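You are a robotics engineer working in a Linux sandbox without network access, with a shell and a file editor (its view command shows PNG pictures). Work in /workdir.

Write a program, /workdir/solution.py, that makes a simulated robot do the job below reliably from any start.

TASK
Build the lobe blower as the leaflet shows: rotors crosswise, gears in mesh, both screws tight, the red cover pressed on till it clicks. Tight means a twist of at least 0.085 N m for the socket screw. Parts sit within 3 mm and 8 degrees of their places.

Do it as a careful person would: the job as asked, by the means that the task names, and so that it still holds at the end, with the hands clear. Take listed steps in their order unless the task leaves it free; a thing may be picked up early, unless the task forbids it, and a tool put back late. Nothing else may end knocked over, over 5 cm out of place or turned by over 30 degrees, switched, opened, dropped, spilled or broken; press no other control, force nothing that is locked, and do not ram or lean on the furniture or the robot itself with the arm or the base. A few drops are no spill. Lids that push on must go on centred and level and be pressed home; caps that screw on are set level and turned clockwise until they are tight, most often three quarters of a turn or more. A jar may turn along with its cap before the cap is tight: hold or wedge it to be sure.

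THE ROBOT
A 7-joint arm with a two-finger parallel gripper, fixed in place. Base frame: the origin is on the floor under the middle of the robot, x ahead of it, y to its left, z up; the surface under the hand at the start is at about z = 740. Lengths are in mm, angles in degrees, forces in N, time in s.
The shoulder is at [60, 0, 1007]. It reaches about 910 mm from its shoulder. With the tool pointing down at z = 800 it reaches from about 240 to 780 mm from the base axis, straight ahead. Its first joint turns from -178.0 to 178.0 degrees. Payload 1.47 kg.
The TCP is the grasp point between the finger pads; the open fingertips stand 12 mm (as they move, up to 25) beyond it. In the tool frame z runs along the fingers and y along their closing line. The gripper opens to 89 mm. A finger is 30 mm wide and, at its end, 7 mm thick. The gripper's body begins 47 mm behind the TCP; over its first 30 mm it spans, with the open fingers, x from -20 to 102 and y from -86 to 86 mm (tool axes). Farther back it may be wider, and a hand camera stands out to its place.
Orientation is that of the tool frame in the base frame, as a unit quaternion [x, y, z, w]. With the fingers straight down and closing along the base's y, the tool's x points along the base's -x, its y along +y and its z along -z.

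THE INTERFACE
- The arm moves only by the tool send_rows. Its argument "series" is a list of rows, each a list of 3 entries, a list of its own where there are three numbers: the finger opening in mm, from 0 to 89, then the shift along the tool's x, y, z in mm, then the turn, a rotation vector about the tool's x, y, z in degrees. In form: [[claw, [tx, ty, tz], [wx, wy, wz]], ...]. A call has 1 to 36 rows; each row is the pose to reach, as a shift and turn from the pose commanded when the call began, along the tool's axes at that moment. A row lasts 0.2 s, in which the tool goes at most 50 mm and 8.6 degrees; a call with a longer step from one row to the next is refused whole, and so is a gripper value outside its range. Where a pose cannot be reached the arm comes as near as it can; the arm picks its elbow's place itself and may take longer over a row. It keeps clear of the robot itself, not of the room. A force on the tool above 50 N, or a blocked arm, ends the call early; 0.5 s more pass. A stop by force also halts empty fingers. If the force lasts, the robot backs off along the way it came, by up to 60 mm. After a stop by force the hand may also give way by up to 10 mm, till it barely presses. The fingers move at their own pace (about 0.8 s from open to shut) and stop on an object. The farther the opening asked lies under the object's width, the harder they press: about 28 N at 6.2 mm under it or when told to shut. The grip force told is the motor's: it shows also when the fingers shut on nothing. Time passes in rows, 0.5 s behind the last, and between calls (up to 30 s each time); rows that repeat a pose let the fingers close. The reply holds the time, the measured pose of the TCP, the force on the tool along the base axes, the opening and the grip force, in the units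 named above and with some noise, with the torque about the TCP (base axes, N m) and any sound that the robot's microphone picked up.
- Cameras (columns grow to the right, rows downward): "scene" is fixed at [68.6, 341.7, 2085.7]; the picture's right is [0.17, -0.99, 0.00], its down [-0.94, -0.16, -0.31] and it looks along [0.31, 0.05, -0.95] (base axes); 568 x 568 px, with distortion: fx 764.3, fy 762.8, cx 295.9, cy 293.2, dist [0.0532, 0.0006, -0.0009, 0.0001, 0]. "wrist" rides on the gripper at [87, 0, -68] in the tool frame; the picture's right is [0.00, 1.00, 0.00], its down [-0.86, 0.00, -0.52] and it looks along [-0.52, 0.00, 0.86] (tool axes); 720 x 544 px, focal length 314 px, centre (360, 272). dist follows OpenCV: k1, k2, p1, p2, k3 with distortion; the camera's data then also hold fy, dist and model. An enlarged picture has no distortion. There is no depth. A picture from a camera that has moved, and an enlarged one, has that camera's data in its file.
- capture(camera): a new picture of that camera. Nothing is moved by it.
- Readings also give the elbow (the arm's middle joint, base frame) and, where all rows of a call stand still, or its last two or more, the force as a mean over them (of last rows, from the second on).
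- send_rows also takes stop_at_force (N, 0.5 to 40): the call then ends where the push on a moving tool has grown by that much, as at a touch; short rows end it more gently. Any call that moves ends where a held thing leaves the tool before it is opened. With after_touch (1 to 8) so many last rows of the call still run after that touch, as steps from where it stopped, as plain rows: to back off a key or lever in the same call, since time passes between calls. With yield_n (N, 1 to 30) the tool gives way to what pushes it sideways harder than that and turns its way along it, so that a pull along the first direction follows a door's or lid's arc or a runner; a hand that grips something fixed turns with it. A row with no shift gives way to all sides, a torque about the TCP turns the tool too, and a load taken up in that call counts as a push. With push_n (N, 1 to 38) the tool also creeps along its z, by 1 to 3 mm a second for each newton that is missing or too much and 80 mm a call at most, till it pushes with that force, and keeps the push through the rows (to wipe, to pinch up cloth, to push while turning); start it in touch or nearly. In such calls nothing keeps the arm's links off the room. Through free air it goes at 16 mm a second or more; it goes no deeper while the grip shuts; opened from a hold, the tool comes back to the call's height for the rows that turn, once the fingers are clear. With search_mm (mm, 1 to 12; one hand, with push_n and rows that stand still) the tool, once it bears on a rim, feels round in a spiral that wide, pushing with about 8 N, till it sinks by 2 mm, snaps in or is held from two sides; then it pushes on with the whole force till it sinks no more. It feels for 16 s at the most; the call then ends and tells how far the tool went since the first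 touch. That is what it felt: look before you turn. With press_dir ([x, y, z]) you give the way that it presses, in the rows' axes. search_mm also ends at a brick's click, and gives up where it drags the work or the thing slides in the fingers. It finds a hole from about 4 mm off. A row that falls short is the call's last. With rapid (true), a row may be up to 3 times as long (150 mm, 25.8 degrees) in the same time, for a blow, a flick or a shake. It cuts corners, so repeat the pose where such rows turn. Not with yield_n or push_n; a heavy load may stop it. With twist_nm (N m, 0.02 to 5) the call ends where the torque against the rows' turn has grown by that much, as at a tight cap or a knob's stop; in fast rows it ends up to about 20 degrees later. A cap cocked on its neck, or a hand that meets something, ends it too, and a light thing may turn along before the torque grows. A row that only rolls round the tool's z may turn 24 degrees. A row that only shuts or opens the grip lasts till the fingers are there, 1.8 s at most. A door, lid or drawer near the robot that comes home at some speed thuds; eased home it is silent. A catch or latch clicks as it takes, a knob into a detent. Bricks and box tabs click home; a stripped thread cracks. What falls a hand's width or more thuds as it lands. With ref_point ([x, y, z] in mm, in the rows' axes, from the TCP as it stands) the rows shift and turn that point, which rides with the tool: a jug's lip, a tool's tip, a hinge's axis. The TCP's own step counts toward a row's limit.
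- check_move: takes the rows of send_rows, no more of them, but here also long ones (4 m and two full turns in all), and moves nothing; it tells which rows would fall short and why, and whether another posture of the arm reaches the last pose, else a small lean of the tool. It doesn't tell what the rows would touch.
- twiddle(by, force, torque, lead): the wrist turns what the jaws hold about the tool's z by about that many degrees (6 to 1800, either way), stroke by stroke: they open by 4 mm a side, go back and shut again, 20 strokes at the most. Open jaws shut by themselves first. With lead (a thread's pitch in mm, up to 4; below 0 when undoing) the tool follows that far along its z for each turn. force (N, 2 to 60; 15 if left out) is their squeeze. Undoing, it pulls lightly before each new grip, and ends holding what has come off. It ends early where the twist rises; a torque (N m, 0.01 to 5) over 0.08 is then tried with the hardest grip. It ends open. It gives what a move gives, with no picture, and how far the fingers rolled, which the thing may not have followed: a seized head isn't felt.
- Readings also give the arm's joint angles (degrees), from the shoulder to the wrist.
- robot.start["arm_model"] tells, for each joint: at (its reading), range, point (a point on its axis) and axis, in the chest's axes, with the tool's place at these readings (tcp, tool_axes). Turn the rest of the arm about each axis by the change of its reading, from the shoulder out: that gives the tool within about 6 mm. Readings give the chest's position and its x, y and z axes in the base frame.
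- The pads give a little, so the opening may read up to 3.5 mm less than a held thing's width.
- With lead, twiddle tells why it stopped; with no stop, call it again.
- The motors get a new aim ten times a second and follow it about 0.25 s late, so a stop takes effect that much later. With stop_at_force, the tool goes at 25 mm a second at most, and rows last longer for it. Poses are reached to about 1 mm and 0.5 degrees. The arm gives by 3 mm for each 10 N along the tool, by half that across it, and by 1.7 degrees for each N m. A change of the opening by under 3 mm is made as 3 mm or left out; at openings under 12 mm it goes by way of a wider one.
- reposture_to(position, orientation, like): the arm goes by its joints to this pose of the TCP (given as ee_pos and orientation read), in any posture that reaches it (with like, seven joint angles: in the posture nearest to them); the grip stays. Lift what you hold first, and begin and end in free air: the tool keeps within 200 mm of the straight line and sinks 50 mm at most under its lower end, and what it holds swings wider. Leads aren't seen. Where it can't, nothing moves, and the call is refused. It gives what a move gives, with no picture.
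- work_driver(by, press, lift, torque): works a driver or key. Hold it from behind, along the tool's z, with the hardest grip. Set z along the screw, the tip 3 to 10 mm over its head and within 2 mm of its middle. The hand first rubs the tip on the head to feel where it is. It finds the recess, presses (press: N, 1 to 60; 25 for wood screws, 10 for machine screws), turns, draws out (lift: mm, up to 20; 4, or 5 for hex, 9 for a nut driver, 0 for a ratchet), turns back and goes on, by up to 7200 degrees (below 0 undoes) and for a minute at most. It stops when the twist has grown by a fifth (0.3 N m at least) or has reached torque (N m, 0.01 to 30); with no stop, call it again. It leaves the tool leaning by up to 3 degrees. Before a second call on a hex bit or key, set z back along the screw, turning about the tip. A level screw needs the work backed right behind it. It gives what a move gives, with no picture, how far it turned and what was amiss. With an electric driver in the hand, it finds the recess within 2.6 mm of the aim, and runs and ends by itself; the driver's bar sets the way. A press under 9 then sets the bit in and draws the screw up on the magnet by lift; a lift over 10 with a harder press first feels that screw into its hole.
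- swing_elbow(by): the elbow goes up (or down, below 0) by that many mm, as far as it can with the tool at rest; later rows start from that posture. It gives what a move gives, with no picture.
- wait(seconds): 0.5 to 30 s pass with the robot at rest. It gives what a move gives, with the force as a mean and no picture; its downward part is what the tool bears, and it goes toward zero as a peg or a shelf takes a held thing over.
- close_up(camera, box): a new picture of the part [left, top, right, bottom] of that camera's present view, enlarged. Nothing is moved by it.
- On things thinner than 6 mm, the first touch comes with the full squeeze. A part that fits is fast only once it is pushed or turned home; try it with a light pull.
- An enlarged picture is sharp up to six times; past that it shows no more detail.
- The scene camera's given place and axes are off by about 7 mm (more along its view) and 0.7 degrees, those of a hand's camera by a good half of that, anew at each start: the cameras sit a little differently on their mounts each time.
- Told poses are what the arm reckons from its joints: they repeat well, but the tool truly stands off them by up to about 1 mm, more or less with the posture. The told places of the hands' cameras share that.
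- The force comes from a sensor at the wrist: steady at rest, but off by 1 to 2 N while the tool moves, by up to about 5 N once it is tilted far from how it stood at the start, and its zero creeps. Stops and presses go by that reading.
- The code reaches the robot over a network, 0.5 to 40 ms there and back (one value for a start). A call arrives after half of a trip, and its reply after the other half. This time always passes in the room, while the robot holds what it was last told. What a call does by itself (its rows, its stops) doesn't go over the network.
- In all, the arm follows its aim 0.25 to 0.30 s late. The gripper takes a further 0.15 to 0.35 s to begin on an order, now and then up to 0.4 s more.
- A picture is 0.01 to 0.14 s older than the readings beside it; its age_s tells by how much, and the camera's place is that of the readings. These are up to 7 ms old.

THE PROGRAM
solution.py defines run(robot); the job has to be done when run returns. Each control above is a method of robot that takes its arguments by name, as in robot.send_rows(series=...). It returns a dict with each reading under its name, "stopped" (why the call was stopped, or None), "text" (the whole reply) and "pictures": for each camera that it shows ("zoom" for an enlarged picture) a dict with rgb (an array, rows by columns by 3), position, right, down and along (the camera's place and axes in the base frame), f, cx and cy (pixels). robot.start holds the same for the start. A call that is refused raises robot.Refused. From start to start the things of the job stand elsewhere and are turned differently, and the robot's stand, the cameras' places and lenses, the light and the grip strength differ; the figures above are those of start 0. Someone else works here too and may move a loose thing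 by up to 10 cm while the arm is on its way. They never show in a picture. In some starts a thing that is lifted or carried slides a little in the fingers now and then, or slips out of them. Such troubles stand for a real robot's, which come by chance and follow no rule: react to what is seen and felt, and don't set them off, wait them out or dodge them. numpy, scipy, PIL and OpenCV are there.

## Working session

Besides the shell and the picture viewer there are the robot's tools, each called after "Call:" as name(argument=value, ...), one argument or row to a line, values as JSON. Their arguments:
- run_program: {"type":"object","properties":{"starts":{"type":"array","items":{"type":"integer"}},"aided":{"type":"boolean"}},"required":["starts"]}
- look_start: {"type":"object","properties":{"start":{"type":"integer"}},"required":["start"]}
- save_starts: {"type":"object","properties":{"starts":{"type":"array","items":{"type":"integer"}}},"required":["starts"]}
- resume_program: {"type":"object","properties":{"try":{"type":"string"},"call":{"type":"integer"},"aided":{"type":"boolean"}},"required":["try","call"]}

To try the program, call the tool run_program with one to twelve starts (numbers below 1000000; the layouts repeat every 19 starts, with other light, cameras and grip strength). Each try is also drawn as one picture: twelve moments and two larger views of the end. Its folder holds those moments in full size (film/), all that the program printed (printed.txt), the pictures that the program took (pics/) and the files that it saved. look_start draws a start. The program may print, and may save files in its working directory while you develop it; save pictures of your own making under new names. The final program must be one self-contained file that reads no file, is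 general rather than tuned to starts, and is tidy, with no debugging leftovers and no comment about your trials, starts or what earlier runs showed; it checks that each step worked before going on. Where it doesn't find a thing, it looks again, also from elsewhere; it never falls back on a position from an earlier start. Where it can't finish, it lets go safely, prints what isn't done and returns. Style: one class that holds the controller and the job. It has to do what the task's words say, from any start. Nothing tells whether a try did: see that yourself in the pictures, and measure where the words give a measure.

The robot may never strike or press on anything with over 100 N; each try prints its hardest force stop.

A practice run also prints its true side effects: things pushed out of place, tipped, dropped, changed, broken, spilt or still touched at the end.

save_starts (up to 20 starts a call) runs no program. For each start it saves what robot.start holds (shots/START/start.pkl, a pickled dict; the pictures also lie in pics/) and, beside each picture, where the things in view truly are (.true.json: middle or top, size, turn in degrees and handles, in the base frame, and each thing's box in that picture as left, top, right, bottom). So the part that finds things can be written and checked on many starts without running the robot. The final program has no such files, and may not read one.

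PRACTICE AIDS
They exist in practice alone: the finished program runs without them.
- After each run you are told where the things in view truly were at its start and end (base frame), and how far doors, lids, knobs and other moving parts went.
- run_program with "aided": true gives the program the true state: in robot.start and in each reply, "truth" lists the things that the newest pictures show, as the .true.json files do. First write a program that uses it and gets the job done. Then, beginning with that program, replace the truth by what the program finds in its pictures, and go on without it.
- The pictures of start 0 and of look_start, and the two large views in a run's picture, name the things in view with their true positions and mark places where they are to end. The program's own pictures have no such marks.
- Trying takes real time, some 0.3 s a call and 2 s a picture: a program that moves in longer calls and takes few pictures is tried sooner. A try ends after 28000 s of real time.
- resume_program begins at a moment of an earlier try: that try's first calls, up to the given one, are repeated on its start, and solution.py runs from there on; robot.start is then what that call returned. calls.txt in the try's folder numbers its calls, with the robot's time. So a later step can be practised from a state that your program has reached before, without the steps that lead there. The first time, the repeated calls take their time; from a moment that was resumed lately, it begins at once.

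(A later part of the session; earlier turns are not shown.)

```bash
cd /workdir; cat src/d_search.py
```

```text
# ----------------------------------------------------------------------------------- search

# The height at which a standing thing shows its colour best, and that colour against the bench's:
# the logarithms of red to green, of blue to green, and of green.
LOOKS = {
    "bench": (0, (0, 0, 0)),
    "leaflet": (1, (-0.1, 0.2, 0.05)),
    "base": (24, (-0.42, 0.2, 0)),
    "dowel rack": (16, (-0.12, 0.19, 0.3)),
    "screw rack": (31, (-0.12, 0.19, 0.3)),
    "key": (112, (0.3, -0.25, -0.05)),
    "casing": (36, (-0.51, 0.62, -0.2)),
    "cover": (37, (0.92, 0.13, -0.7)),
    "head plate": (9, (-0.12, 0.23, 0.15)),
    "rotor": (45, (-0.12, 0.26, -0.7)),
    "gear": (8, (0.08, -0.3, -0.35)),
    "bearing": (14, (0.08, 0.19, -0.2)),
    "dowel": (60, (-0.1, 0.2, -0.1)),
    "screw": (50, (-0.12, 0.26, -1.0)),
    "fallen bearing": (11, (-0.1, 0.2, -0.1)),
    "fallen screw": (4, (-0.09, 0.2, -1.45)),
}
STANDS = {"leaflet": frame((0, 0, 134), (55, 0, 0)), "key": flat(z=5), "dowel": flat(z=5), "screw": flat(z=5)}
# The tilts, each with a roll about its own axis, near which a part that fell comes to rest.
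RESTS = {
    "bearing": ((0, 0), (90, 0)),
    "dowel": ((0, 0), (90, 0), (68, 0)),
    "casing": ((0, 0), (90, 0)),
    "rotor": ((0, 0), (90, 0), (90, 45), (90, 90), (90, 135)),
    "head plate": ((0, 0), (180, 0)),
    "screw": ((0, 0), (88, 0), (65, 0), (115, 0), (180, 0)),
    "gear": ((0, 0), (90, 0), (135, 0), (180, 0)),
    "cover": ((0, 0), (90, 0), (180, 0)),
    "key": ((0, 0), (88, 0), (70, 0), (120, 0), (180, 0)),
}
REVERSIBLE = ("bearing", "dowel", "casing")
BENCH = ((-100, 1000), (-800, 1000))


def likeness(views, eye, kind, points):
    """How much the pictures agree, from 0 to 1, that a grid of points has the colour of a kind."""
    colour, total, weights = np.array(LOOKS[kind][1]), 0.0, 1e-13
    width = np.array([1, 1, 0]) * (0.07 + 0.3 * norm(colour[:2])) + (0, 0, 0.55)
    for view in views:
        camera = view.tool @ eye
        seen = hues(sample(view.log, project(view, camera, points))) - view.bench
        tint = np.exp(-(((seen - colour) / width) ** 2).sum(-1))
        weight = np.isfinite(tint) / ((points - camera[:3, 3]) ** 2).sum(-1) ** 2
        total, weights = total + np.nan_to_num(tint) * weight, weights + weight
    return total / weights


def stencil(kind, rest, height, step):
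    """Points that should show a thing's colour and points round them that shouldn't, as it rests on the bench."""
    if kind == "leaflet":
        card = moved(rest, list(product(np.arange(-255, 256, 10), np.arange(-155, 50, 40), [0]))).round(3)
        inside = abs(card[:, 0]) < 215
        return card[inside], np.vstack([card[~inside], card[card[:, 2] < 9] - (0, 18, 0)])
    ticks = np.arange(-MODELS[kind].size - 12, MODELS[kind].size + 12, step / 2)
    plane = np.stack(np.meshgrid(ticks, ticks, [height]), -1)[:, :, 0]
    inside = gap(moved(inv(rest), plane), MODELS[kind].solids) < 0
    away = cv2.distanceTransform((~inside).astype(np.uint8), cv2.DIST_L2, 3) * step / 2
    return plane[inside], plane[(away > step) & (away < 3 * step + 3)]


def patches(views, eye, kind, rest, height, table, area):
    """Poses within an area, likeliest first, at which a patch has a kind's colour and shape.

    rest is how the thing lies on the bench, and height how far over the bench it is looked for."""
    shape = MODELS[kind]
    step = 8 if kind == "leaflet" else np.clip(shape.size / 40, 2, 5)
    grid = np.stack(np.meshgrid(*(np.arange(*span, step) for span in area), [table], indexing="ij"), -1)[:, :, 0]
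    inside, ring = stencil(kind, rest, height, step)
    points = np.vstack([inside, ring])
    weights = np.r_[np.full(len(inside), 1 / len(inside)), np.full(len(ring), -1 / len(ring))]
    layers = {z: likeness(views, eye, kind, grid + z * UP).astype(np.float32) for z in np.unique(points[:, 2])}
    half = int(norm(points[:, :2], axis=1).max() / step) + 1
    yaws = np.arange(0, max(shape.period, 1) if tilt_of(rest) < 1 else 360, np.clip(900 / shape.size, 3, 15))
    scores = np.zeros((len(yaws), *grid.shape[:2]), np.float32)
    for (score, yaw), (z, layer) in product(zip(scores, yaws), layers.items()):
        kernel, level = np.zeros((2 * half + 1, 2 * half + 1)), points[:, 2] == z
        cells = (moved(flat(yaw=yaw), points[level])[:, :2] / step).round().astype(int) + half
        np.add.at(kernel, tuple(cells.T), weights[level])
        score += cv2.filter2D(layer, -1, kernel, borderType=cv2.BORDER_REPLICATE)
    best = scores.max(0)
    peaks = np.argwhere((best == cv2.dilate(best, np.ones((9, 9)))) & (best > 0.05))
    return sorted(((best[i, j], flat(*grid[i, j], yaws[scores[:, i, j].argmax()]) @ rest) for i, j in peaks),
                  key=lambda patch: -patch[0])


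def resting(kind, turn):
    """The pose in which a thing that is turned like this lies with its middle over the origin."""
    pose = turn @ frame(-MODELS[kind].middle)
    return shifted(pose, -moved(pose, MODELS[kind].points)[:, 2].min() * UP)


def rests(kind):
    return [resting(kind, frame(turn=(tilt, 0, 0)) @ flat(yaw=roll)) for tilt, roll in RESTS[kind]]


def middle_of(kind, pose):
    return moved(pose, MODELS[kind].middle)


def righted(kind, pose, up=UP):
    """The same pose, told with the top towards up if both ends of the part are alike."""
    flip = kind in REVERSIBLE and pose[:3, 2] @ up < 0
    return pose @ frame(MODELS[kind].height * UP, (180, 0, 0)) if flip else pose


def guise(kind):
    """The model by which a fallen part is searched for."""
    return f"fallen {kind}" if f"fallen {kind}" in MODELS else kind


def align(views, eye, kind, pose, reach, turns=(0,), step=None, axis=UP, rises=(0,)):
    """The pose nearby, shifted and turned about an axis, at which the edges suit the pictures best, and how well."""
    step = step or reach / 5
    ticks = np.arange(-reach, reach + step / 2, step)
    shifts, pivot = np.array(list(product(ticks, ticks, rises))), frame(middle_of(kind, pose))
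    weights = np.array([norm((view.tool @ eye)[:3, 3] - pose[:3, 3]) ** -4 for view in views])
    best = (-1.0, pose)
    for turn in turns:
        turned = pivot @ frame(turn=turn * axis) @ inv(pivot) @ pose
        total, seen = np.tensordot(weights, [match(view, eye, kind, turned, shifts, max(0.7 * step, 0.4))
                                             for view in views], 1)
        scores = total / np.maximum(seen, 0.6 * weights.max())
        best = max(best, (scores.max(), shifted(turned, shifts[scores.argmax()])), key=lambda found: found[0])
    return best


def slid(view, eye, kind, pose, pivot, turns, slides):
    """The pose that suits a picture best when a thing turns about the y of its frame pivot and slides upwards."""
    best, shifts = (-1.0, pose), np.outer(slides, UP)
    for turn in turns:
        turned = pose @ pivot @ frame(turn=(0, turn, 0)) @ inv(pivot)
        scores = match(view, eye, kind, turned, shifts, 0.8)[0] - 0.003 * (abs(shifts[:, 2]) + min(abs(turn), 30) / 3)
        best = max(best, (scores.max(), shifted(turned, shifts[scores.argmax()])), key=lambda found: found[0])
    return best[1]


def unhidden(views):
    """The same pictures with only the fingers taken to be in the way, which is quicker."""
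    return [SimpleNamespace(**{**vars(view), "hidden": view.hidden[:1]}) for view in views]


def home_in(views, eye, kind, pose, shares):
    """Like align, but for a thing that may lie higher or lean; the search narrows by these shares of its full width."""
    reach = np.clip(MODELS[kind].size / 7, 9, 18)
    for share, axis in product(shares, range(3 if MODELS[guise(kind)].period else 2)):
        score, pose = align(views, eye, guise(kind), pose, reach * share, np.arange(-2, 3) * 10 * share, reach * share / 3,
                            pose[:3, axis], np.arange(-3, 4) * reach * share / 3)
    return score, pose


def on_bench(views, eye, kind, pose, table):
    """Whether the bench shows round the foot of a thing."""
    rim = moved(pose, MODELS[kind].points)
    rim = (rim[rim[:, 2] < rim[:, 2].min() + 3] * (1, 1, 0) + table * UP)[::4]
    around = np.array([rim + 45 * heading(angle) for angle in range(0, 360, 45)])
    return likeness(views, eye, "bench", around).max(0).mean() > 0.3


def strays(views, eye, kind, table, area, others):
    """Where a part that fell or was moved may be within an area, however it lies, best first."""
    views, found = unhidden(views), []
    alike = [other for other in others if other.kind == kind]
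    loose = [other for other in others if other.kind in RESTS and other.seat is None or other.kind == "leaflet"]
    fixed = [other for other in others if other.kind not in RESTS]
    for rest, rise in product(rests(kind), (0, 24)):
        standing = tilt_of(rest) < 1
        shape = kind if standing or guise(kind) not in LOOKS else guise(kind)
        height = LOOKS[kind][0] if standing else middle_of(kind, rest)[2]
        free = ((likely, pose) for likely, pose in patches(views, eye, shape, rest, height, table + rise, area)[:40]
                if not any(overlap(kind, pose, other) for other in alike)
                and (on_bench(views, eye, kind, pose, table) or any(overlap(kind, pose, other) for other in fixed)))
        for likely, pose in islice(free, 4):
            level = align(views, eye, guise(kind), pose, 6, (-10, -5, 0, 5, 10), 1.5)
            leaning = home_in(views, eye, kind, pose, (1, 0.5))
            score, pose = leaning if leaning[0] > level[0] + 0.1 else level
            if middle_of(kind, pose)[2] > table - 3 and not any(overlap(kind, pose, other) for other in alike):
                doubt = sum(any(overlap(kind, pose, other) for other in group) for group in (loose, loose, fixed))
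                found.append(SimpleNamespace(kind=kind, pose=pose, merit=score * likely ** 0.25 * 0.65 ** doubt))
    return sorted(found, key=lambda stray: -stray.merit)


def make_out(views, eye, kind, guesses, floors):
    """Ways in which a part may lie near some guesses, best first: flat on one of the floors, or anyhow.

    Each comes with the share of its edges that agree with the pictures and the weight of that evidence."""
    quick, shape = unhidden(views), MODELS[kind]
    place, starts, found = middle_of(kind, guesses[0]), list(guesses), []
    for rest, floor in product(rests(kind), floors):
        lying = 1 < tilt_of(rest) < 179
        yaws = range(0, 360 if lying else MODELS[guise(kind)].period or 1, 15 if shape.size < 70 else 8)
        pose = align(quick, eye, guise(kind), flat(*place[:2], floor) @ rest, np.clip(shape.size / 4, 12, 24), yaws, 2)[1]
        centre = frame(moved(pose, shape.height / 2 * UP))
        starts += [pose, centre @ flat(yaw=180) @ inv(centre) @ pose] if lying and kind == "screw" else [pose]
    starts = [align(quick, eye, guise(kind), pose, 3, np.arange(-8, 9, 2), 0.75)[1] for pose in starts]
    for pose, level in product(starts, (True, False)):
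        if not level:
            pose = home_in(quick, eye, kind, pose, (0.6, 0.35, 0.2))[1]
        if kind == "gear":
            pose = align(quick, eye, kind, pose, 1, range(0, 180, 4), 0.5, pose[:3, 2])[1]
        for name in {kind} if kind == "gear" else {kind, guise(kind)}:
            fitted = fit(views, eye, name, pose, (2, 2, 0.3, 0.3, 0.3, 3) if level else (3, 3, 3, 4, 4, 4), (2.5, 1.2, 0.7),
                         inv(pose) @ frame(middle_of(kind, pose)))[0]
            agree = agreeing([trace(view, eye, name, fitted, 0.7) for view in views], eye, fitted)
            clear = moved(fitted, shape.points)[:, 2].min() - np.array(list(floors))
            if clear.max() > -3:
                bonus = 0.05 * (level and abs(clear).min() < 1)
                found.append(SimpleNamespace(pose=righted(kind, shifted(fitted, max(-clear.max(), 0) * UP)), agree=agree.mean(),
                                             evidence=(agree.mean() - 0.4 + bonus) * len(agree) ** 0.5))
    return sorted(found, key=lambda way: -way.evidence)


def overlap(kind, pose, other):
    """Whether a thing at a pose would stand where another does, as seen from above."""
    first, second = moved(pose, MODELS[kind].points), moved(other.pose, MODELS[other.kind].points)
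    hulls = [cv2.convexHull(points[:, :2].astype(np.float32)) for points in (first, second)]
    return cv2.intersectConvexConvex(*hulls)[0] > 0.4 * min(map(cv2.contourArea, hulls))


def candidates(views, eye, kind, table, area, others, count):
    """Standing things of a kind that the pictures show within an area and clear of the others, best first."""
    shape, found = MODELS[kind], []
    for likely, pose in patches(views, eye, kind, STANDS.get(kind, np.eye(4)), LOOKS[kind][0], table, area):
        if len(found) >= count:
            break
        if any(overlap(kind, pose, other) for other in others + found) or not on_bench(views, eye, kind, pose, table):
            continue
        reach, turn = np.clip(shape.size / 15, 7, 35), np.clip(600 / shape.size, 2, 7) * (shape.period > 0)
        for share in (1, 0.35):
            score, pose = align(views, eye, kind, pose, reach * share, np.unique(np.arange(-2, 3) * turn * share))
        found.append(SimpleNamespace(kind=kind, pose=pose, merit=score * np.sqrt(likely)))
    return sorted(found, key=lambda thing: -thing.merit)


def pins(views, eye, kind, rack):
    """Dowels or screws that stand along the middle of a rack, best first."""
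    length, found = MODELS[rack.kind].solids[0, 2], []
    tries = [align(views, eye, kind, rack.pose @ flat(x) @ STANDS[kind], 6) for x in np.arange(10 - length, length, 10)]
    for score, pose in sorted(tries, key=lambda attempt: -attempt[0]):
        if all(apart(pose, other.pose)[0] > 15 for other in found):
            found.append(SimpleNamespace(kind=kind, pose=pose, merit=score / 2))
    return found


def out_side(views, eye, pose):
    """1 if the base's OUT label, which has more ink than IN, lies on its +y side, else -1."""
    label = np.stack(np.meshgrid(np.arange(-9.5, 9.6, 0.25), np.arange(37, 45, 0.25), [25]), -1)[:, :, 0]
    votes = []
    for view in views:
        ink = [sample(view.log, project(view, inv(pose) @ view.tool @ eye, label * (1, side, 1)))[..., 1]
               for side in (1, -1)]
        shares = [(patch < np.percentile(patch, 85) - 0.35).mean() for patch in ink]
        votes.append(shares[0] - shares[1] if np.isfinite(ink).all() else 0)
    return 1 if np.sign(votes).sum() >= 0 else -1


# ------------------------------------------------------------------------------------- plan

STOCK = {"leaflet": 1, "base": 1, "dowel rack": 1, "screw rack": 1, "key": 1, "dowel": 2, "screw": 2, "casing": 1,
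         "cover": 1, "head plate": 1, "rotor": 2, "gear": 2, "bearing": 4}
RACKS = {"dowel": "dowel rack", "screw": "screw rack", "key": "screw rack"}
HOLES = {"dowel": "dowel hole", "screw": "screw hole", "key": "screw hole"}
ANY_TURN, BOTH_WAYS = range(0, 360, 15), (0, 180)
LEANS = (0, 7, 14, 21, 28, 35, 42, 50)


def grasps(turns, width, low, fit_lean, places=(0,), leans=LEANS, corner=8, back_lean=50):
    """Ways to hold a part where it is this wide, with the fingertips' lower corner this far above its foot.

    Those that lean by more than fit_lean, or by more than back_lean with the camera on top, only serve to
    bring the part nearer."""
    found = []
    for x, turn, lean in product(places, turns, sorted({side * lean for lean in leans for side in (-1, 1)})):
        slope, aside = np.radians(lean), np.clip(lean / 2, -corner, corner)
        tips = flat(x, 0, low + 15 * abs(np.sin(slope)), turn) @ frame((-aside * np.cos(slope), 0, 0), (0, lean, 0))
        found.append(SimpleNamespace(
            name=(width, x, turn, lean), grip=inv(tips @ FINGERS_DOWN @ flat(z=-fingertip(width))), width=width,
            pinch=(fingertip(width) - 6) * UP, cost=abs(lean) / 2.5, fits=-back_lean <= lean and abs(lean) <= fit_lean, tilt=0))
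    return found


GRASPS = {
    "bearing": grasps(ANY_TURN, 22, 7, 7, leans=LEANS[:2]) + grasps(ANY_TURN, 22, 3, -1),
    "dowel": grasps(ANY_TURN, 8, 42, 50),
    "casing": (grasps(BOTH_WAYS, 58, 12, 21) + grasps(BOTH_WAYS, 58, 6, -1, (-25, 25), LEANS[2:])
               + grasps((90, 270), 30, 23, -1, (-50, 50), (42, 50), 15)),
    "rotor": grasps(ANY_TURN, 10, 58, 35),
    "head plate": (grasps(BOTH_WAYS, 58, 2, 7) + grasps(BOTH_WAYS, 58, 2, -1, (-20, 20), LEANS[1:])
                   + grasps((90, 270), 71, 11, -1, corner=13)),
    "screw": grasps(ANY_TURN, 10, 52, 50),
    "gear": grasps(ANY_TURN, 20, 10, 7, corner=11),
    "cover": grasps(BOTH_WAYS, 46, 18, 21) + grasps((90, 270), 78, 14, -1),
    "key": grasps(BOTH_WAYS, 14, 96, 50, back_lean=7),
}

# Where the fingers can close on a part that fell: its width there, which of its axes they close along
# (None: straight across a round part), and the x, y and z of the places.
JAWS = {
    "bearing": [(22, None, [0], [0], [3.5, 7.5, 11.5]), (15, 2, [0], [0], [7.5])],
    "dowel": [(8, None, [0], [0], [4, 16, 28, 44, 56, 68]), (72, 2, [0], [0], [36])],
    "casing": [(58, 1, [-45, 0, 45], [0], [9, 28]), (37, 2, [-45, 0, 45], [-24, 24], [18.5])],
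    "rotor": [(10, None, [0], [0], [5, 60, 70]), (47, 0, [0], [0], [18, 30, 42]), (23, 1, [-12, 12], [0], [20, 42])],
    "head plate": [(58, 1, [-50, -25, 0, 25, 50], [0], [5]), (10, 2, [-56, 56], [-20, 0, 20], [5])],
    "screw": [(10, None, [0], [0], [58]), (6, None, [0], [0], [5, 16, 27, 38, 46]), (61, 2, [0], [0], [30.5])],
    "gear": [(20, None, [0], [0], [13]), (34, None, [0], [0], [4.5]), (17, 2, [0], [0], [8.5])],
    "cover": [(46, 1, [-10, 10], [0], [8, 30]), (78, 0, [0], [0], [8, 19, 30]), (38, 2, [-10, 10], [-19, 19], [19])],
    "key": [(72, 0, [0], [0], [105.5]), (14, 1, [-25, 0, 25], [0], [105.5]), (5.5, None, [0], [0], [25, 50, 72])],
}
# The tilts from which a part that is let go comes to stand.
TIPPING = {"bearing": (0, 15, 30), "casing": (0, 20, 42), "head plate": (0, 20, 40, 60), "gear": (0, 20, 40, 55),
           "cover": (0, 15, 30)}


def landing(kind, grip, tilt):
    """How a held part meets the bench when it is tilted so that the hand leans less; its top then points along -x."""
    turn = frame(turn=tilt * unit(np.cross(UP, grip[2, :3])))
    return resting(kind, flat(yaw=180 - np.degrees(np.arctan2(turn[1, 2], turn[0, 2]))) @ turn)


def comes_free(kind, pose, grip, opening):
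    """Whether fingers that are this far open can leave a part upwards, and come down on it."""
    tool = pose @ inv(grip)
    return all(gap(moved(inv(shifted(tool, rise * way_up(tool))) @ pose, MODELS[kind].points), hand(round(opening))).min() > 0
               for rise in (0, 9, 20, 35))


def lands(kind, grip, width, tilt):
    """Whether a part that is so held can be put down at this tilt."""
    pose = landing(kind, grip, tilt)
    tool = pose @ inv(grip)
    return tool[2, 2] < -0.25 and underside(tool, width) > 0.6 and comes_free(kind, pose, grip, width + 6)


def rescues(kind, pose, table):
    """Ways to hold a part that lies or leans, each with the tilt at which it can then be put down."""
    found = []
    level = pose[:3, 0] if abs(pose[2, 2]) > 0.98 else unit(np.cross(pose[:3, 2], UP))
    for (width, axis, *places), roll in product(JAWS[kind], range(-75, 76, 25)):
        across = moved(frame(turn=roll * pose[:3, 2]), level) if axis is None else pose[:3, axis]
        if abs(across[2]) > 0.55 or roll and axis is not None:
            continue
        across = unit(across * (1, 1, abs(across[2]) > 0.06))
        down = unit(across * across[2] - UP)
        for place, side, lean, aside in product(product(*places), (1, -1), range(-60, 61, 10), (0, 7, -7, 13, -13)):
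            tips = frame(moved(pose, place))
            tips[:3, :3] = np.c_[side * np.cross(across, down), side * across, down]
            touching = tips @ frame(turn=(0, lean, 0)) @ flat(-aside, 0, -fingertip(width))
            spare = (min(underside(touching, opening) for opening in (width, width + 8)) - table - 0.8) / -touching[2, 2]
            for depth in {min(spare, 8), min(spare, 2.5)}:
                margin, tool = min(depth, 15 - abs(aside)), touching @ flat(z=depth)
                grip = inv(tool) @ pose
                if margin < 1.5 or not posture(tool) or not comes_free(kind, pose, grip, width + 3):
                    continue
                held = righted(kind, grip, -UP)
                cost = 12 / margin + abs(lean) / 20 + abs(roll) / 25 + 5 * abs(across[2]) + norm(place - MODELS[kind].middle) / 20
                for tilts in (TIPPING.get(kind, (0,)), (90,)):
                    for tilt in islice((tilt for tilt in tilts if lands(kind, held, width, tilt)), 1):
                        found.append(SimpleNamespace(
                            name=(width, place, lean), grip=grip, width=width, pinch=moved(grip, place), fits=False, tilt=tilt,
                            cost=cost + abs(180 - tilt_of(held) - tilt) / 12 + tilt / 6))
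    return found


def step(kind, place, foot, gates, turn=0, let_go=None, feel=6, push=7, tips=None, twist=0, entry=0):
    """Where a part goes on the base, with the heights of its foot.

    gates: heights at which it has to find a hole or a pin; let_go: where the fingers leave it; feel and
    push: the forces that it may take at a gate and at the end; tips: the opening with which the
    fingertips press it home; twist: the turn that is tried when it sticks; entry: how far along the base it
    is held off its place at the first gate, where that gives it more room."""
    return SimpleNamespace(kind=kind, seat=flat(*place, foot, turn), drop=flat(*place, let_go or foot, turn),
                           gates=gates, feel=feel, push=push, tips=tips, twist=twist, entry=entry, part=None)


def plan():
    """The leaflet's steps: those before the screws, the screws, and those after them."""
    crosswise = list(zip(AXES, (0, 90)))
    return (
        [step("bearing", axis, 10, (27,), let_go=21.5, feel=13, push=15, tips=0) for axis in AXES]
        + [step("dowel", hole, 10, (26.8,), feel=8, push=22, tips=0) for hole in DOWEL_HOLES]
        + [step("casing", (0, 0), 25, (82,), push=9, twist=1)]
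        + [step("rotor", axis, 13, (51, 25), turn, feel=4, twist=3, entry=1.5) for axis, turn in crosswise]
        + [step("head plate", (0, 0), 62, (104, 85, 81), push=9, twist=1)],
        [step("screw", hole, 17, (72,), let_go=22.5) for hole in SCREW_HOLES],
        [step("bearing", axis, 72, (104, 86), let_go=77, push=12, tips=13) for axis in AXES]
        + [step("gear", axis, 87, (104, 96), turn, twist=6) for axis, turn in crosswise]
        + [step("cover", (0, 0), 72, (104, 81), push=15, tips=0, twist=2)])


def nudges(twist, wide):
    """Shifts and turns to try, the smallest first, when a part doesn't find its way in."""
    turns = [flat(yaw=share * twist) for share in (1, -1, 2, -2)] if twist else []
    near = [flat(*1.1 * heading(angle)) for angle in (0, 180, 60, 240, 120, 300)]
    far = [flat(*2.2 * heading(angle)) for angle in range(0, 360, 36)] if wide else []
    return [np.eye(4)] + turns[:2] + near + turns[2:] + far


def swings(across):
    """Like nudges, for a pin that may have swung about the line across it on which the fingers close."""
    ways = [(1.2 * along + 0.6 * side, side) for along in range(-6, 7) for side in (0, 1, -1)]
    return [flat(*along * np.cross(UP, across) + side * across)
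            for along, side in sorted(ways, key=lambda way: np.hypot(way[0], 5 * way[1]))]


TIGHT = 150.0  # N mm; the screws need 85
KEY_SWEEP = 76.0
```

```bash
cd /workdir; cat src/c_vision.py; cat src/b_models.py
```

```text
# ----------------------------------------------------------------------------------- vision

LENS = SimpleNamespace(focal=313.5, centre=np.array([360.0, 272.0]), size=np.array([720.0, 544.0]))
TAN = np.array([0.14, -0.24, 5.2])


def hues(log):
    """The logarithms of red to green, of blue to green, and of green."""
    return np.stack([log[..., 0] - log[..., 1], log[..., 2] - log[..., 1], log[..., 1]], -1)


def make_view(picture, tool, hidden=()):
    """A wrist picture with the tool's pose; hidden lists the posed solids that may stand in the way."""
    log = np.log(picture["rgb"].astype(np.float32) + 20)
    colours = hues(log[::4, ::4]).reshape(-1, 3)
    tan = colours[((colours > (0.02, -0.55, 4.3)) & (colours < (0.35, -0.1, 9))).all(1)]
    return SimpleNamespace(log=log, focal=picture["f"], centre=np.array([picture["cx"], picture["cy"]]) - 0.5,
                           tool=tool, hidden=list(hidden), bench=np.median(tan, axis=0) if len(tan) > 1200 else TAN)


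def project(view, camera, points):
    """Pixels of points for a camera at this pose in the points' own frame."""
    local = (points - camera[:3, 3]) @ camera[:3, :3]
    return local[..., :2] / np.maximum(local[..., 2:], 1e-3) * view.focal + view.centre


def sample(image, pixels):
    """The picture's values at a 2-d array of pixels; NaN outside it."""
    pixels = np.clip(pixels, -9, 9999).astype(np.float32)
    return cv2.remap(image, pixels, None, cv2.INTER_LINEAR, borderMode=cv2.BORDER_CONSTANT,
                     borderValue=(np.nan,) * 4)


def wall_edges(side, eye):
    """Points, tangents and outward directions of a wall's silhouette as seen from eye."""
    points, normals, cut = side.points, side.normals, side.chamfer
    profile = [(cut, side.low), (0, side.low + cut), (0, side.high - cut), (cut, side.high)]
    faces = [(0, -1), (1, -1), (1, 0), (1, 1), (0, 1)]
    found = []
    for (inset, z), below, above in zip(profile, faces, faces[1:]):
        rim = points - inset * normals + z * UP
        first, second = (normals * out + UP * up for out, up in (below, above))
        keep = (((eye - rim) * first).sum(1) > 0) != (((eye - rim) * second).sum(1) > 0)
        found.append((rim[keep], np.cross(UP, normals[keep]), (first + second)[keep]))
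    facing = ((eye - points) * normals).sum(1)
    heights = np.linspace(side.low + cut + 1, side.high - cut - 1, 2 + int((side.high - side.low) / 3))
    for index in np.nonzero(facing * np.roll(facing, 1) < 0)[0]:
        share = facing[index] / (facing[index] - facing[index - 1])
        point = points[index] + share * (points[index - 1] - points[index])
        normal = normals[index] + share * (normals[index - 1] - normals[index])
        found.append((point + heights[:, None] * UP, np.tile(UP, (len(heights), 1)),
                      np.tile(normal, (len(heights), 1))))
    return [np.vstack(column) for column in zip(*found)]


def in_sight(points, eye, hidden, margin):
    """Which points have a free line to the eye past the posed solids."""
    free = np.ones(len(points), bool)
    ray = eye - points
    length = norm(ray, axis=1)[:, None]
    for pose, solids in hidden:
        box = moved(pose, corners(solids).reshape(-1, 3))
        middle, radius = box.mean(0), norm(box - box.mean(0), axis=1).max()
        closest = ((middle - points) * ray).sum(1)[:, None] / length
        near = free & (norm(points + ray * closest / length - middle, axis=1) < radius + margin)
        if near.any():
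            steps = np.linspace(np.maximum(closest[near, 0] - radius, 2),
                                np.clip(closest[near, 0] + radius, 0, length[near, 0] - 25), 40).T
            line = points[near, None] + (ray / length)[near, None] * steps[..., None]
            free[near] = gap(moved(inv(pose), line), solids).min(1) > margin
    return free


def edges_of(kind, pose, camera, hidden=()):
    """The edges of a thing that a camera can see: points, outward normals and colours, in its own frame."""
    shape, eye = MODELS[kind], moved(inv(pose), camera[:3, 3])
    found = [(*wall_edges(side, moved(inv(side.pose), eye)), side) for side in shape.walls]
    found += [(line.points, np.cross(UP, line.normals), line.normals, line)
              for line in shape.marks if moved(inv(line.pose), eye)[2] > line.points[0, 2] + 0.25 * norm(eye)]
    if not found:
        return SimpleNamespace(points=np.zeros((0, 3)), normals=np.zeros((0, 3)), colours=np.zeros((0, 3)))
    points = np.vstack([moved(part[3].pose, part[0]) for part in found])
    tangents, outward = (np.vstack([part[k] @ part[3].pose[:3, :3].T for part in found]) for k in (1, 2))
    colours = np.vstack([np.tile(part[3].colour, (len(part[0]), 1)) for part in found])
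    normals = unit(np.cross(tangents, eye - points))
    normals *= np.sign((normals * outward).sum(1))[:, None]
    keep = in_sight(points + 0.7 * normals, eye, [(np.eye(4), shape.solids)], -0.9)
    keep[keep] = in_sight(moved(pose, points[keep]), camera[:3, 3], hidden, 0.6)
    return SimpleNamespace(points=points[keep], normals=normals[keep], colours=colours[keep])


def contrast(step, colours):
    """How well steps in log colour, from outside to inside, suit the edges' colours."""
    return np.where(colours.any(-1), (step * colours).sum(-1), 2.5 * norm(step, axis=-1))


def match(view, eye, kind, pose, shifts, depth):
    """How well a thing's edges suit the picture (1 at best) and what share of them it shows, at some shifts."""
    camera = view.tool @ eye
    edges = edges_of(kind, pose, camera, view.hidden)
    if len(edges.points) < 8:
        return np.zeros(len(shifts)), np.zeros(len(shifts))
    every = slice(None, None, 1 + len(edges.points) // 120)
    inside, outside = (
        sample(view.log, project(view, camera, moved(pose, (edges.points + way * edges.normals)[every])
                                 + shifts[:, None])) for way in (-depth, depth))
    score = np.clip(contrast(inside - outside, edges.colours[every]), -0.5, 1)
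    return np.nan_to_num(score).mean(1), np.isfinite(score).mean(1)


def trace(view, eye, kind, pose, reach):
    """Finds each edge of a thing in the picture, up to reach mm from where the pose puts it."""
    camera = view.tool @ eye
    edges = edges_of(kind, pose, camera, view.hidden)
    if len(edges.points) < 8:
        return None
    local = inv(pose) @ camera
    start = project(view, local, edges.points)
    across = np.cross(edges.normals, unit(local[:3, 3] - edges.points))
    along = unit(project(view, local, edges.points + 0.05 * across) - start)
    normal = np.c_[along[:, 1], -along[:, 0]]
    scale = ((project(view, local, edges.points + 0.05 * edges.normals) - start) * normal).sum(1) / 0.05
    normal, scale = normal * np.sign(scale)[:, None], np.maximum(abs(scale), 1e-3)
    span = np.ceil(min(reach * np.median(scale), 60)) + 4
    steps = np.arange(-span, span + 0.1, 0.5)
    line = start[:, None] + steps[:, None] * normal[:, None]
    profile = sum(sample(view.log, line + side * along[:, None]) for side in (-1, 0, 1)) / 3
    slope = contrast(-9 * gaussian_filter1d(profile, 2.4, axis=1, order=1, mode="nearest"), edges.colours[:, None])
    seen = np.isfinite(slope).all(1)
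    if seen.sum() < 8:
        return None
    slope = np.nan_to_num(slope)
    peak = (slope[:, 1:-1] >= slope[:, :-2]) & (slope[:, 1:-1] >= slope[:, 2:])
    merit = peak * np.sqrt(np.maximum(slope[:, 1:-1], 0)) * np.exp(-(steps[1:-1] / span) ** 2)
    best, rows = merit.argmax(1) + 1, np.arange(len(start))
    before, top, after = (slope[rows, best + k] for k in (-1, 0, 1))
    offset = steps[best] + 0.25 * (before - after) / np.minimum(before - 2 * top + after, -1e-6)
    weight = np.clip(top * 2.5, 0, 1) * (merit.max(1) > 0)
    return SimpleNamespace(view=view, points=edges.points[seen], pixels=(start + offset[:, None] * normal)[seen],
                           normals=(normal / scale[:, None])[seen], weights=weight[seen])


def misses(traced, eye, pose):
    """How far, in mm, the traced edges lie from where a pose puts them."""
    pixels = project(traced.view, inv(pose) @ traced.view.tool @ eye, traced.points)
    return ((pixels - traced.pixels) * traced.normals).sum(1)


def soften(residuals, scale):
    """Residuals whose squares sum to a loss that gives little weight to those beyond scale."""
    return np.sign(residuals) * np.sqrt(np.log1p((residuals / scale) ** 2))


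def fit(views, eye, kind, pose, spread, reaches=(3, 1.5, 0.7), pivot=np.eye(4)):
    """Fits a thing's pose to its edges, and tells the share of them that agree.

    spread tells how far it may well lie from the given pose, as shifts and turns in the frame pivot of
    the thing."""
    spread, change, traces = np.array(spread, float), np.zeros(6), []

    def posed(change):
        return pose @ pivot @ frame(*(change * spread).reshape(2, 3)) @ inv(pivot)

    for reach in reaches:
        traces = [t for t in (trace(view, eye, kind, posed(change), reach) for view in views) if t]
        if not traces:
            return pose, 0.0
        change = least_squares(lambda c: np.concatenate(
            [c] + [t.weights * soften(misses(t, eye, posed(c)), 0.3 * reach) for t in traces]), change,
            max_nfev=12).x
    return posed(change), agreeing(traces, eye, posed(change)).mean()


def agreeing(traces, eye, pose):
    """Which of the traced edges show where a pose puts them."""
    return np.concatenate([(abs(misses(t, eye, pose)) < 0.4) & (t.weights > 0.4) for t in traces if t] or [[False]])


def crosswise(view, eye, kind, pose):
    """How many of a thing's edges agree with a picture, and of how many; those that run across it count most."""
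    traced = trace(view, eye, kind, pose, 0.7)
    weights = 0.1 + abs(unit(traced.normals)[:, 1]) if traced else np.zeros(1)
    return weights @ agreeing([traced], eye, pose), weights.sum()


def fit_eye(views, eye, pose):
    """Fits the camera's mount and the base's pose together to views of the base from several sides."""
    spread, change = np.array([5, 5, 5, 0.5, 0.5, 0.5, 20, 20, 5, 0.1, 0.1, 5]), np.zeros(12)
    poses = [fit([view], eye, "base", pose, (8, 8, 4, 0.5, 0.5, 3), (8, 5, 3, 1.5, 0.7))[0] for view in views]
    traces = [t for t in (trace(view, eye, "base", own, 0.7) for view, own in zip(views, poses)) if t]

    def posed(change):
        mount, place = (change * spread).reshape(2, 2, 3)
        return eye @ frame(*mount), pose @ frame(*place)

    for scale in (5, 1, 0.4):
        change = least_squares(lambda c: np.concatenate(
            [c] + [t.weights * soften(misses(t, *posed(c)), scale) for t in traces]), change, max_nfev=20).x
    errors = np.concatenate([abs(misses(t, *posed(change))) for t in traces] or [[np.inf]])
    return (*posed(change), np.median(errors))


# ------------------------------------------------------------------------------------ parts

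# Weights on the logarithms of red, green and blue that rise by about one from outside an edge to
# inside it. ANY takes an edge of any colour.
RED, BLUE, TEAL = (1.6, -1.6, 0), (-1.3, 0, 1.3), (-3, 3, 0)
BRASS, GREY, DARK, ANY = (0.5, 3, -3.5), (-4, 0, 4), (-0.6, -0.6, -0.6), (0, 0, 0)
ORANGE, NOT_RED, NOT_TEAL = (1.2, 0, -1.2), (-1.6, 1.6, 0), (3, -3, 0)

PITCH = 16.0
DOWEL_HOLES = ((-53, 15), (53, -15))
SCREW_HOLES = ((-53, -15), (53, 15))
AXES = ((-PITCH, 0), (PITCH, 0))


def wall(solid, colour, chamfer=0.5, shape=None, pose=np.eye(4)):
    """An outer wall, which shows an edge wherever it stands against what lies behind it."""
    points, normals = shape or outline(solid)
    return SimpleNamespace(points=points, normals=normals, low=solid[5], high=solid[6], chamfer=chamfer,
                           colour=colour, pose=pose)


def mark(solid, colour, shape=None):
    """An edge on the top of a solid that shows from everywhere above it."""
    points, normals = shape or outline(solid, arc=4 if solid[4] < 6 else 9)
    return SimpleNamespace(points=points + solid[6] * UP, normals=normals, colour=colour, pose=np.eye(4))


def underneath(marks):
    """The same marks on a part's foot."""
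    return [SimpleNamespace(points=line.points * (1, -1, 0), normals=line.normals * (1, -1, 0), colour=line.colour,
                            pose=frame((0, 0, 0.4), (180, 0, 0))) for line in marks]


def holes(places, radius, height, colour=DARK):
    return [mark(disc(radius, 0, height, x, y), colour) for x, y in places]


def normals_of(points):
    return unit(np.cross(np.roll(points, -1, 0) - np.roll(points, 1, 0), UP))


def lobes():
    """The rotor's outline: cycloids on the pitch circle, less half a millimetre."""
    roll = (np.arange(64) + 0.5) * np.pi / 32 - np.pi / 4
    outer = 20 * np.exp(1j * roll) + 4 * np.exp(5j * roll)
    inner = 12 * np.exp(1j * roll) - 4 * np.exp(-3j * roll)
    curve = np.where(np.cos(2 * roll) > 0, outer, inner)
    points = np.c_[curve.real, curve.imag, 0 * roll]
    return points - 0.5 * normals_of(points), normals_of(points)


def octagon():
    """The outline of the key's handle."""
    half = np.array([(9, -2.8, 0), (9, 2.8, 0), (5, 7, 0), (-5, 7, 0)])
    starts = np.vstack([half, -half])
    sides = np.roll(starts, -1, 0) - starts
    points = starts[:, None] + np.array([0.02, 0.35, 0.65, 0.98])[:, None] * sides[:, None]
    return points.reshape(-1, 3), np.repeat(unit(np.cross(sides, UP)), 4, 0)


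def teeth():
    """Two points on each flank of the gear's 18 teeth."""
    points, normals = [], []
    for tooth, side, (x, y, slope) in product(range(18), (-1, 1), ((15.3, 1.2, 12), (16.5, 0.8, 28))):
        points.append(moved(flat(yaw=20 * tooth), (x, side * y, 0)))
        normals.append(heading(20 * tooth + side * (90 - slope)))
    return np.array(points), np.array(normals)


def model(solids, walls, marks=(), period=0):
    """A kind of thing; period is the turn after which it looks the same, 0 for a round one."""
    solids = np.array(solids, float)
    box = corners(solids).reshape(-1, 3)
    size = norm(np.ptp(box, axis=0))
    points = skin(solids, np.clip(size / 50, 3, 10))
    return SimpleNamespace(solids=solids, walls=walls, marks=list(marks), period=period, size=size,
                           height=box[:, 2].max(), points=points, middle=np.median(points[:, 2]) * UP)


def rack(half_x, half_y, height):
    body, flange = block(half_x, half_y, 0.5, 0, height), block(half_x + 10, half_y, 0.5, 0, 6)
    return model([body, flange], [wall(body, GREY, 0), wall(flange, GREY, 0)], period=180)


def models():
    slab, pad = block(80, 50, 10, 0, 25), block(64.7, 28.7, 9, 0, 25)
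    casing, plate, boss = block(65, 29, 9, 0, 37), block(65, 29, 9, 0, 10), block(35.5, 19.5, 19.5, 10, 18)
    bearing, dowel, cover = disc(11, 0, 15), disc(4, 0, 72), block(39, 23, 23, 0, 38)
    shank, head, hub = disc(3, 0, 55), disc(5, 55, 61), disc(10, 9, 17)
    lobe, shaft, flats = disc(11.5, 11.5, 47.5, 12), disc(5, 47.5, 72), block(4.9, 3.5, 1.8, 74, 91)
    rotor = [lobe, disc(11.5, 11.5, 47.5, -12), block(12, 7.5, 0.5, 11.5, 47.5), disc(5, 0, 91)]
    bit, sleeve = disc(2.7, 0, 82), disc(5.1, 82, 97)
    card = block(215, 162, 1, -2, 0)
    seal = holes([(0, 0)], 9.15, 14.8, RED) + holes([(0, 0)], 7.15, 14.8, NOT_RED)
    casing_holes = holes(DOWEL_HOLES + SCREW_HOLES, 4.3, 36.5)
    plate_holes = holes(DOWEL_HOLES, 4.3, 9.5) + holes(SCREW_HOLES, 3.4, 9.5)
    bore = block(5.3, 3.75, 2, 0, 16.6)
    gear_face = [mark(disc(17.4, 0, 9), BRASS, teeth()), mark(bore, DARK, outline(bore, 0.8, 1))]
    return {
        "base": model(
            [slab, block(8, 71, 1, 4, 21)], [wall(slab, TEAL, 0.7)],
            [mark(pad, NOT_TEAL)] + holes(AXES, 11.22, 24.45) + holes(DOWEL_HOLES, 4.2, 24.45)
            + holes(SCREW_HOLES, 3.2, 24.45), 180),
        "bearing": model([bearing], [wall(bearing, ANY, 0.8)], seal + underneath(seal)),
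        "dowel": model([dowel], [wall(dowel, ANY, 1.2)], holes([(0, 0)], 2.8, 72, ANY)),
        "casing": model([casing], [wall(casing, BLUE, 0.7)], casing_holes + underneath(casing_holes), 180),
        "rotor": model(rotor, [wall(lobe, DARK, 0.5, lobes()), wall(shaft, ANY, 0), wall(flats, ANY, 1)], period=180),
        "head plate": model(
            [plate, boss], [wall(plate, GREY, 0.7)], plate_holes + underneath(plate_holes + holes(AXES, 5.6, 0)), 180),
        "screw": model([shank, head], [wall(shank, DARK, 0.5), wall(head, DARK, 0.5)]),
        "gear": model(
            [disc(17.4, 0, 9), hub], [], gear_face + underneath(gear_face) + [mark(disc(9.8, 0, 16.8), ANY)], 180),
        "cover": model([cover], [wall(cover, RED, 0.7)], underneath([mark(block(36.5, 20.5, 20.5, 0, 0), DARK)]), 180),
        "dowel hole": model([disc(4.5, -1, 0)], [], holes([(0, 0)], 4.5, 0)),
        "screw hole": model([disc(3.3, -1, 0)], [], holes([(0, 0)], 3.3, 0)),
        "dowel rack": rack(110, 28, 17),
        "screw rack": rack(75, 20, 32),
        "key": model(
            [bit, sleeve, block(35, 6.5, 4, 100, 111), block(32, 3.5, 1, 96.5, 114.5)],
            [wall(bit, DARK, 0.4), wall(sleeve, ORANGE, 0.7),
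             wall(disc(7, -36, 36), ORANGE, 4.2, octagon(), frame((0, 0, 105.5), (0, 90, 0)))], period=180),
        "leaflet": model([card], [wall(card, GREY, 0)], period=180),
        "fallen bearing": model([bearing], [wall(bearing, GREY, 0.8)], seal + underneath(seal)),
        "fallen dowel": model([dowel], [wall(dowel, GREY, 1.2, outline(dowel, arc=4))]),
        "fallen gear": model([disc(16, 0, 9), hub], [wall(disc(16, 0, 9), BRASS), wall(hub, BRASS)]),
        "fallen rotor": model(
            rotor, [wall(lobe, DARK, 0.5, lobes())]
            + [wall(part, ANY, 0.8, outline(part, arc=2)) for part in (disc(5, 0, 11.5), shaft, flats)], period=180),
        "fallen screw": model([shank, head], [wall(part, DARK, 0.5, outline(part, arc=4)) for part in (shank, head)]),
    }


MODELS = models()
```

```bash
cd /workdir; cat dev/log.py; cat dev/g3.py; cat dev/res.py; cat dev/x9.py; cat src/h_run.py
```

```text
# ---- development only
import time, pickle, traceback, functools
np.set_printoptions(precision=2,suppress=True,linewidth=250)
NAMES={'blower base plate':'base','rotor casing':'casing','head plate':'head plate','sealed bearing':'bearing','dowel pin':'dowel','lobe rotor':'rotor','timing gear':'gear','socket screw':'screw','gear cover':'cover','hex key':'key'}
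def xyz(T): return np.r_[T[:3,3],yaw_of(T),tilt_of(T)].round(2)
CAP=3000
LOG=open('log.txt','w',buffering=1)
class Proxy:
    def __init__(s,r): ME.append(s); s.r=r; s.start=r.start; s.Refused=r.Refused; s.n=0; s.t=r.start.get('t',0); s.truth=[]; s.depth=0; s.pics=0; s.seen={}
    def log(s,*a): print('%5d %6.1f'%(s.n,s.t),'  '*s.depth,*a,file=LOG)
    def __getattr__(s,name):
        def call(**k):
            try: r=getattr(s.r,name)(**k)
            except s.Refused as e: s.log('REFUSED',name,e); raise
            s.n+=1; s.t=r.get('t',s.t)
            if s.t>CAP: raise KeyError('time cap')
            if name in('capture','close_up'):
                s.pics+=1; s.truth=r.get('truth') or []
            h=re.findall(r'heard:[^\n]*',r.get('text',''))
            if h: s.log('HEARD',h)
            if r.get('stopped'): s.log('STOP',name,r['stopped'][:110],'F',r.get('wrist_force'))
            return r
        return call
def traced(name,show=lambda s,a,r:'',enter=None):
    f=getattr(BlowerBuilder,name)
    def g(s,*a,**k):
        R=s.robot; c=time.process_time()
        if enter: R.log('>',name,enter(s,a)); R.depth+=1
        try: r=f(s,*a,**k)
        except Exception as e:
            if enter: R.depth-=1
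            if not getattr(e,'told',0): R.log('RAISE',name,repr(e)); e.told=1
            raise
        if enter: R.depth-=1
        t=show(s,a,r); c=time.process_time()-c
        if t: R.log(name,t,'cpu %.0f'%c if c>3 else '')
        return r
    setattr(BlowerBuilder,name,g)
def truth_of(s,t,pose=None):
    pose=t.pose if pose is None else pose; c=moved(pose,(0,0,MODELS[t.kind].height/2)); L=[x for x in s.robot.truth if NAMES.get(x['name'])==t.kind]
    if not L: return ''
    x=min(L,key=lambda x:norm(x['centre']-c)); p=MODELS[t.kind].period
    return 'TRUE d=%s dyaw=%.1f tilt=%s/%.1f z=%s'%((x['centre']-c).round(1),wrap(x['yaw']-yaw_of(pose),p) if p else 0,x['tilt'],tilt_of(pose),np.array(x['foot_top_z'])-740)
_fit=fit; AG=[]
def fit(*a,**k):
    r=_fit(*a,**k); AG.append(round(float(r[1]),2)); return r
def ag():
    r=AG[-3:]; AG.clear(); return r
def slip(s):
    g=getattr(s,'g0',s.grip); return '%s %s'%((s.grip[:3,3]-g[:3,3]).round(1),turn_of(s.grip@inv(g)).round(1))
_mg=BlowerBuilder.measure_grip
def mg(s): s.g0=s.grip.copy(); return _mg(s)
BlowerBuilder.measure_grip=mg
def dump(s,fn):
    pickle.dump(({k:v for k,v in s.__dict__.items() if k not in('robot','reply','overview')}),open(fn,'wb'))
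traced('survey',lambda s,a,r:'\n'+'\n'.join('      %s %s %s'%(t.kind,xyz(t.pose),'LOST'*t.lost) for t in s.things),lambda s,a:'')
traced('calibrate',lambda s,a,r:'%s %s base %s'%(s.eye[:3,3]-EYE[:3,3],turn_of(s.eye@inv(EYE)),xyz(s.base.pose))+truth_of(s,s.base))
traced('spot',lambda s,a,r:'%s %s pic %d %s %s %s'%(a[0].kind,r,s.robot.pics,ag(),xyz(a[0].pose),truth_of(s,a[0])))
traced('measure_grip',lambda s,a,r:'%s pic %d %s %s op %s %s'%(r,s.robot.pics,ag(),slip(s),s.reply['opening'],truth_of(s,s.held,s.tool@s.grip)))
traced('standing',lambda s,a,r:'%s %s pic %d %s %s'%(a[0].kind,round(r,1),s.robot.pics,ag(),truth_of(s,a[0],s.base.pose@a[1])))
traced('choose_grasp',lambda s,a,r:'%s %s op %s fits %s tilt %s pinch %s r %.0f'%(a[0].kind,r[0].name,r[1],r[0].fits,r[0].tilt,r[0].pinch-fingertip(r[0].width)*UP,polar(a[0].pose)[1]))
traced('press',lambda s,a,r:'z %.1f short %.1f F %s/%.0f op %s'%(moved(s.tool,s.working_point())[2]-s.table,r,(s.wrench-a[2])[:3].round(1),a[1],s.reply['opening']))
traced('turn_key',lambda s,a,r:'%s z %.1f F %s M %.0f'%(a[0],s.held.pose[2,3]-s.table,s.wrench[:3],r))
traced('roll',lambda s,a,r:'yaw %.0f stopped %s op %s'%(yaw_of(s.tool),r,s.reply['opening']) if s.opening==0 else '')
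traced('recognise_part',lambda s,a,r:'%s %s %s %s'%(a[0].kind,r,xyz(a[0].pose),truth_of(s,a[0])))
_mo=make_out
def make_out(views,eye,kind,guesses,floors):
    r=_mo(views,eye,kind,guesses,floors); ME[0].log('make_out',len(views),'pic',ME[0].pics,middle_of(kind,guesses[0]).round(),' '.join('%.0f:%.1f(%.2f)'%(tilt_of(w.pose),w.evidence,w.agree) for w in r[:3])); return r
ME=[]
for n in('find','put_away','park','run_down','press_home','tighten','install','put_back','back_off','draw_near','withdraw','review'):
    traced(n,enter=lambda s,a:getattr(a[0],'kind','') if a else '')
for n in('travel','grasp','fetch','lower','hover','read'): traced(n)
import copy
CTX=open('ctx.pkl','wb')
def keep(name):
    f=getattr(BlowerBuilder,name)
    def g(s,*a,**k):
        st=copy.deepcopy(({k:v for k,v in s.__dict__.items() if k not in('robot','reply','overview')},a,k)); op=s.reply['opening']; n=s.robot.pics; r=None
        try: r=f(s,*a,**k); return r
        finally: pickle.dump(dict(name=name,state=st,opening=op,pic=n+1,last=s.robot.pics,truth=s.robot.truth,result=r,call=s.robot.n,grip=s.grip),CTX); CTX.flush()
    setattr(BlowerBuilder,name,g)
for n in('spot','measure_grip','standing','find'): keep(n)
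def run(robot):
    s=BlowerBuilder(Proxy(robot))
    global print
    import builtins; _p=builtins.print
    def print(*a,**k):
        if k: return _p(*a,**k)
        s.robot.log('PRINT',*a)
        if not a[0].startswith('Trying'): _p(a[0][:110])
    try: s.build()
    except Exception: traceback.print_exc(file=LOG); print('CRASH',traceback.format_exc()[-400:])
    s.robot.log('END cpu',round(time.process_time()),'pics',s.robot.pics); dump(s,'end.pkl')
"""measure_grip tests: python3 dev/g3.py kinds(comma) run..."""
import os; os.environ['OMP_NUM_THREADS']='1'
exec(open('dev/off.py').read())
exec(compile(''.join(open(f).read() for f in sorted(glob.glob('src/[e-g]_*.py'))),'cls','exec'))
_fit=fit; AG=[]
def fit(*a,**k):
    r=_fit(*a,**k); AG.append(round(float(r[1]),2)); return r
_cw=crosswise
def crosswise(*a):
    r=_cw(*a); AG[-1]=round(float(r[0]/max(r[1],1)),2); return r
from collections import defaultdict
S=defaultdict(list); V=int(os.environ.get('V',0))
for run in sys.argv[2:]:
    prev=None
    for c in ctx(run):
        first=prev is not None and prev['name']=='spot' and prev['state'][0]['held'] is None; prev=c
        if c['name']!='measure_grip': continue
        b=BlowerBuilder.__new__(BlowerBuilder); b.__dict__.update(c['state'][0]); b.reply={'opening':c['opening']}; k=b.held.kind
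        if k not in sys.argv[1].split(',') : continue
        if not hasattr(b,'hold'): b.hold=SimpleNamespace(fits=True,pinch=(fingertip(b.width)-6)*UP)
        if not b.hold.fits or k=='key' and run=='022_start3': continue
        v=view_of(run,c); v.hidden=b.blockers(v.tool,b.held); b.close_up=lambda *a:v; g0=b.grip; AG.clear()
        b.measure_grip(first); g1=b.grip; L=[x for x in c['truth'] if NAMES.get(x['name'])==k]
        def err(g):
            p=v.tool@g; m=moved(p,(0,0,MODELS[k].height/2))
            if not L: return 0*m,0
            x=min(L,key=lambda x:norm(x['centre']-m)); return (np.array(x['centre'])-m-[0,0,740-b.table]).round(1),round(x['tilt']-tilt_of(p),1)
        e0,e2=err(g0),err(g1); d=(v.tool@(g1-g0))[:3,3]
        if norm(d)>1.5 or abs(e2[0][2])>1.7 or norm(e2[0][:2])>1.6 or abs(e2[1])>1.6: print(run[1:].replace('start',''),k,c['pic'],'1st'*first,AG,'before',*e0,'new',*e2,'d',d.round(1),turn_of(g1@inv(g0))[1].round(1))
        for name,turn,sl in [('slide',0,3.3)]+[('t%d'%t,t,0) for t in (2,-2,5,-5,12,-12)]*first+[('t4s',4,3)]*first:
            P=frame(b.hold.pinch); b.grip=inv(v.tool)@shifted(v.tool@P@frame(turn=(0,turn,0))@inv(P)@g1,sl*UP); AG.clear(); b.measure_grip(first); d=(v.tool@(b.grip-g1))[:3,3]
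            bad=norm(d[:2])>.8 or abs(d[2])>1.5 or apart(b.grip,g1)[1]>1.2; S[k,name+' 1st'*(first and name=='slide')].append(bad)
            if bad and V: print('   SIM',run,k,c['pic'],name,AG,d.round(1),round(apart(b.grip,g1)[1],1))
for k in sys.argv[1].split(','): print(k,' '.join('%s:%d/%d'%(n,sum(v),len(v)) for (kk,n),v in S.items() if kk==k))

def restore(robot,run,pic):
    f=open('/workdir/runs/%s/ctx.pkl'%run,'rb')
    while 1:
        c=pickle.load(f)
        if c['pic']==pic and c['name']!='find': break
    s=BlowerBuilder(Proxy(robot)); s.__dict__.update(c['state'][0]); s.overview=[]
    if c['name']=='measure_grip': s.grip=c['grip']
    s.read(robot.start); return s

def run(robot):
    s=BlowerBuilder(Proxy(robot)); R=s.robot; rng=np.random.default_rng(int(abs(robot.start['pictures']['wrist']['rgb'].astype(int).sum())))
    global print
    import builtins; _p=builtins.print
    def print(*a,**k):
        if k: return _p(*a,**k)
        R.log('PRINT',*a)
    try: s.attempt(s.survey)
    except Exception: traceback.print_exc(file=LOG); return
    kinds=list(rng.permutation(['key','rotor','screw','dowel','bearing']))+list(rng.permutation(['gear','cover','head plate','casing']))[:2]; out=[]
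    try:
      for kind in kinds:
        if R.t>1500: break
        kind=str(kind); part=min((t for t in s.others() if t.kind==kind),key=lambda t:polar(t.pose)[1]+rng.uniform(0,150)); seats=[part.home if kind=='key' else flat(*from_polar(polar(part.pose)[0],520,800,0)[:3,3])]
        try:
            s.attempt(s.fetch,part,seats)
            goal=s.above(shifted(s.tool,(s.base.pose[:3,3]-s.tool[:3,3])*(1,1,0)*rng.uniform(.05,.6)),s.load())
            lean=rng.choice([30,55,80]) if kind in('gear','cover','head plate','casing','bearing') else 0
            az,r,z=polar(goal)[:3]
            for _ in range(20):
                a=rng.uniform(0,360); g=from_polar(az,min(r,660),z,polar(goal)[3],*(lean*heading(a)[:2])); g=s.above(g,s.load()); route=s.route(s.tool,g,s.load()) if posture(g) else None
                if route: break
            if not route: route=[s.tool]*3
            s.send(route); s.held=None; s.set_opening(min(s.width+25,89.)); part.pose=flat(*s.tool[:2,3],s.table); part.lost=True; part.failed=[]
        except (RuntimeError,R.Refused) as e: R.log('SKIP',kind,e)
        t=R.t; R.log('DROP',kind,lean)
        try:
            s.back_off(); s.attempt(s.fetch,part,seats); s.attempt(lambda: (s.fetch(part,seats),s.park())); out.append('%s ok %.0f'%(kind,R.t-t))
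        except (RuntimeError,R.Refused) as e:
            out.append('%s FAIL %s'%(kind,e)); s.withdraw()
        R.log('RESULT',out[-1])
    except Exception: traceback.print_exc(file=LOG); out.append('CRASH')
    _p('; '.join(out)); R.log('END'); dump(s,'end.pkl')


def run(robot):
    BlowerBuilder(robot).build()
```

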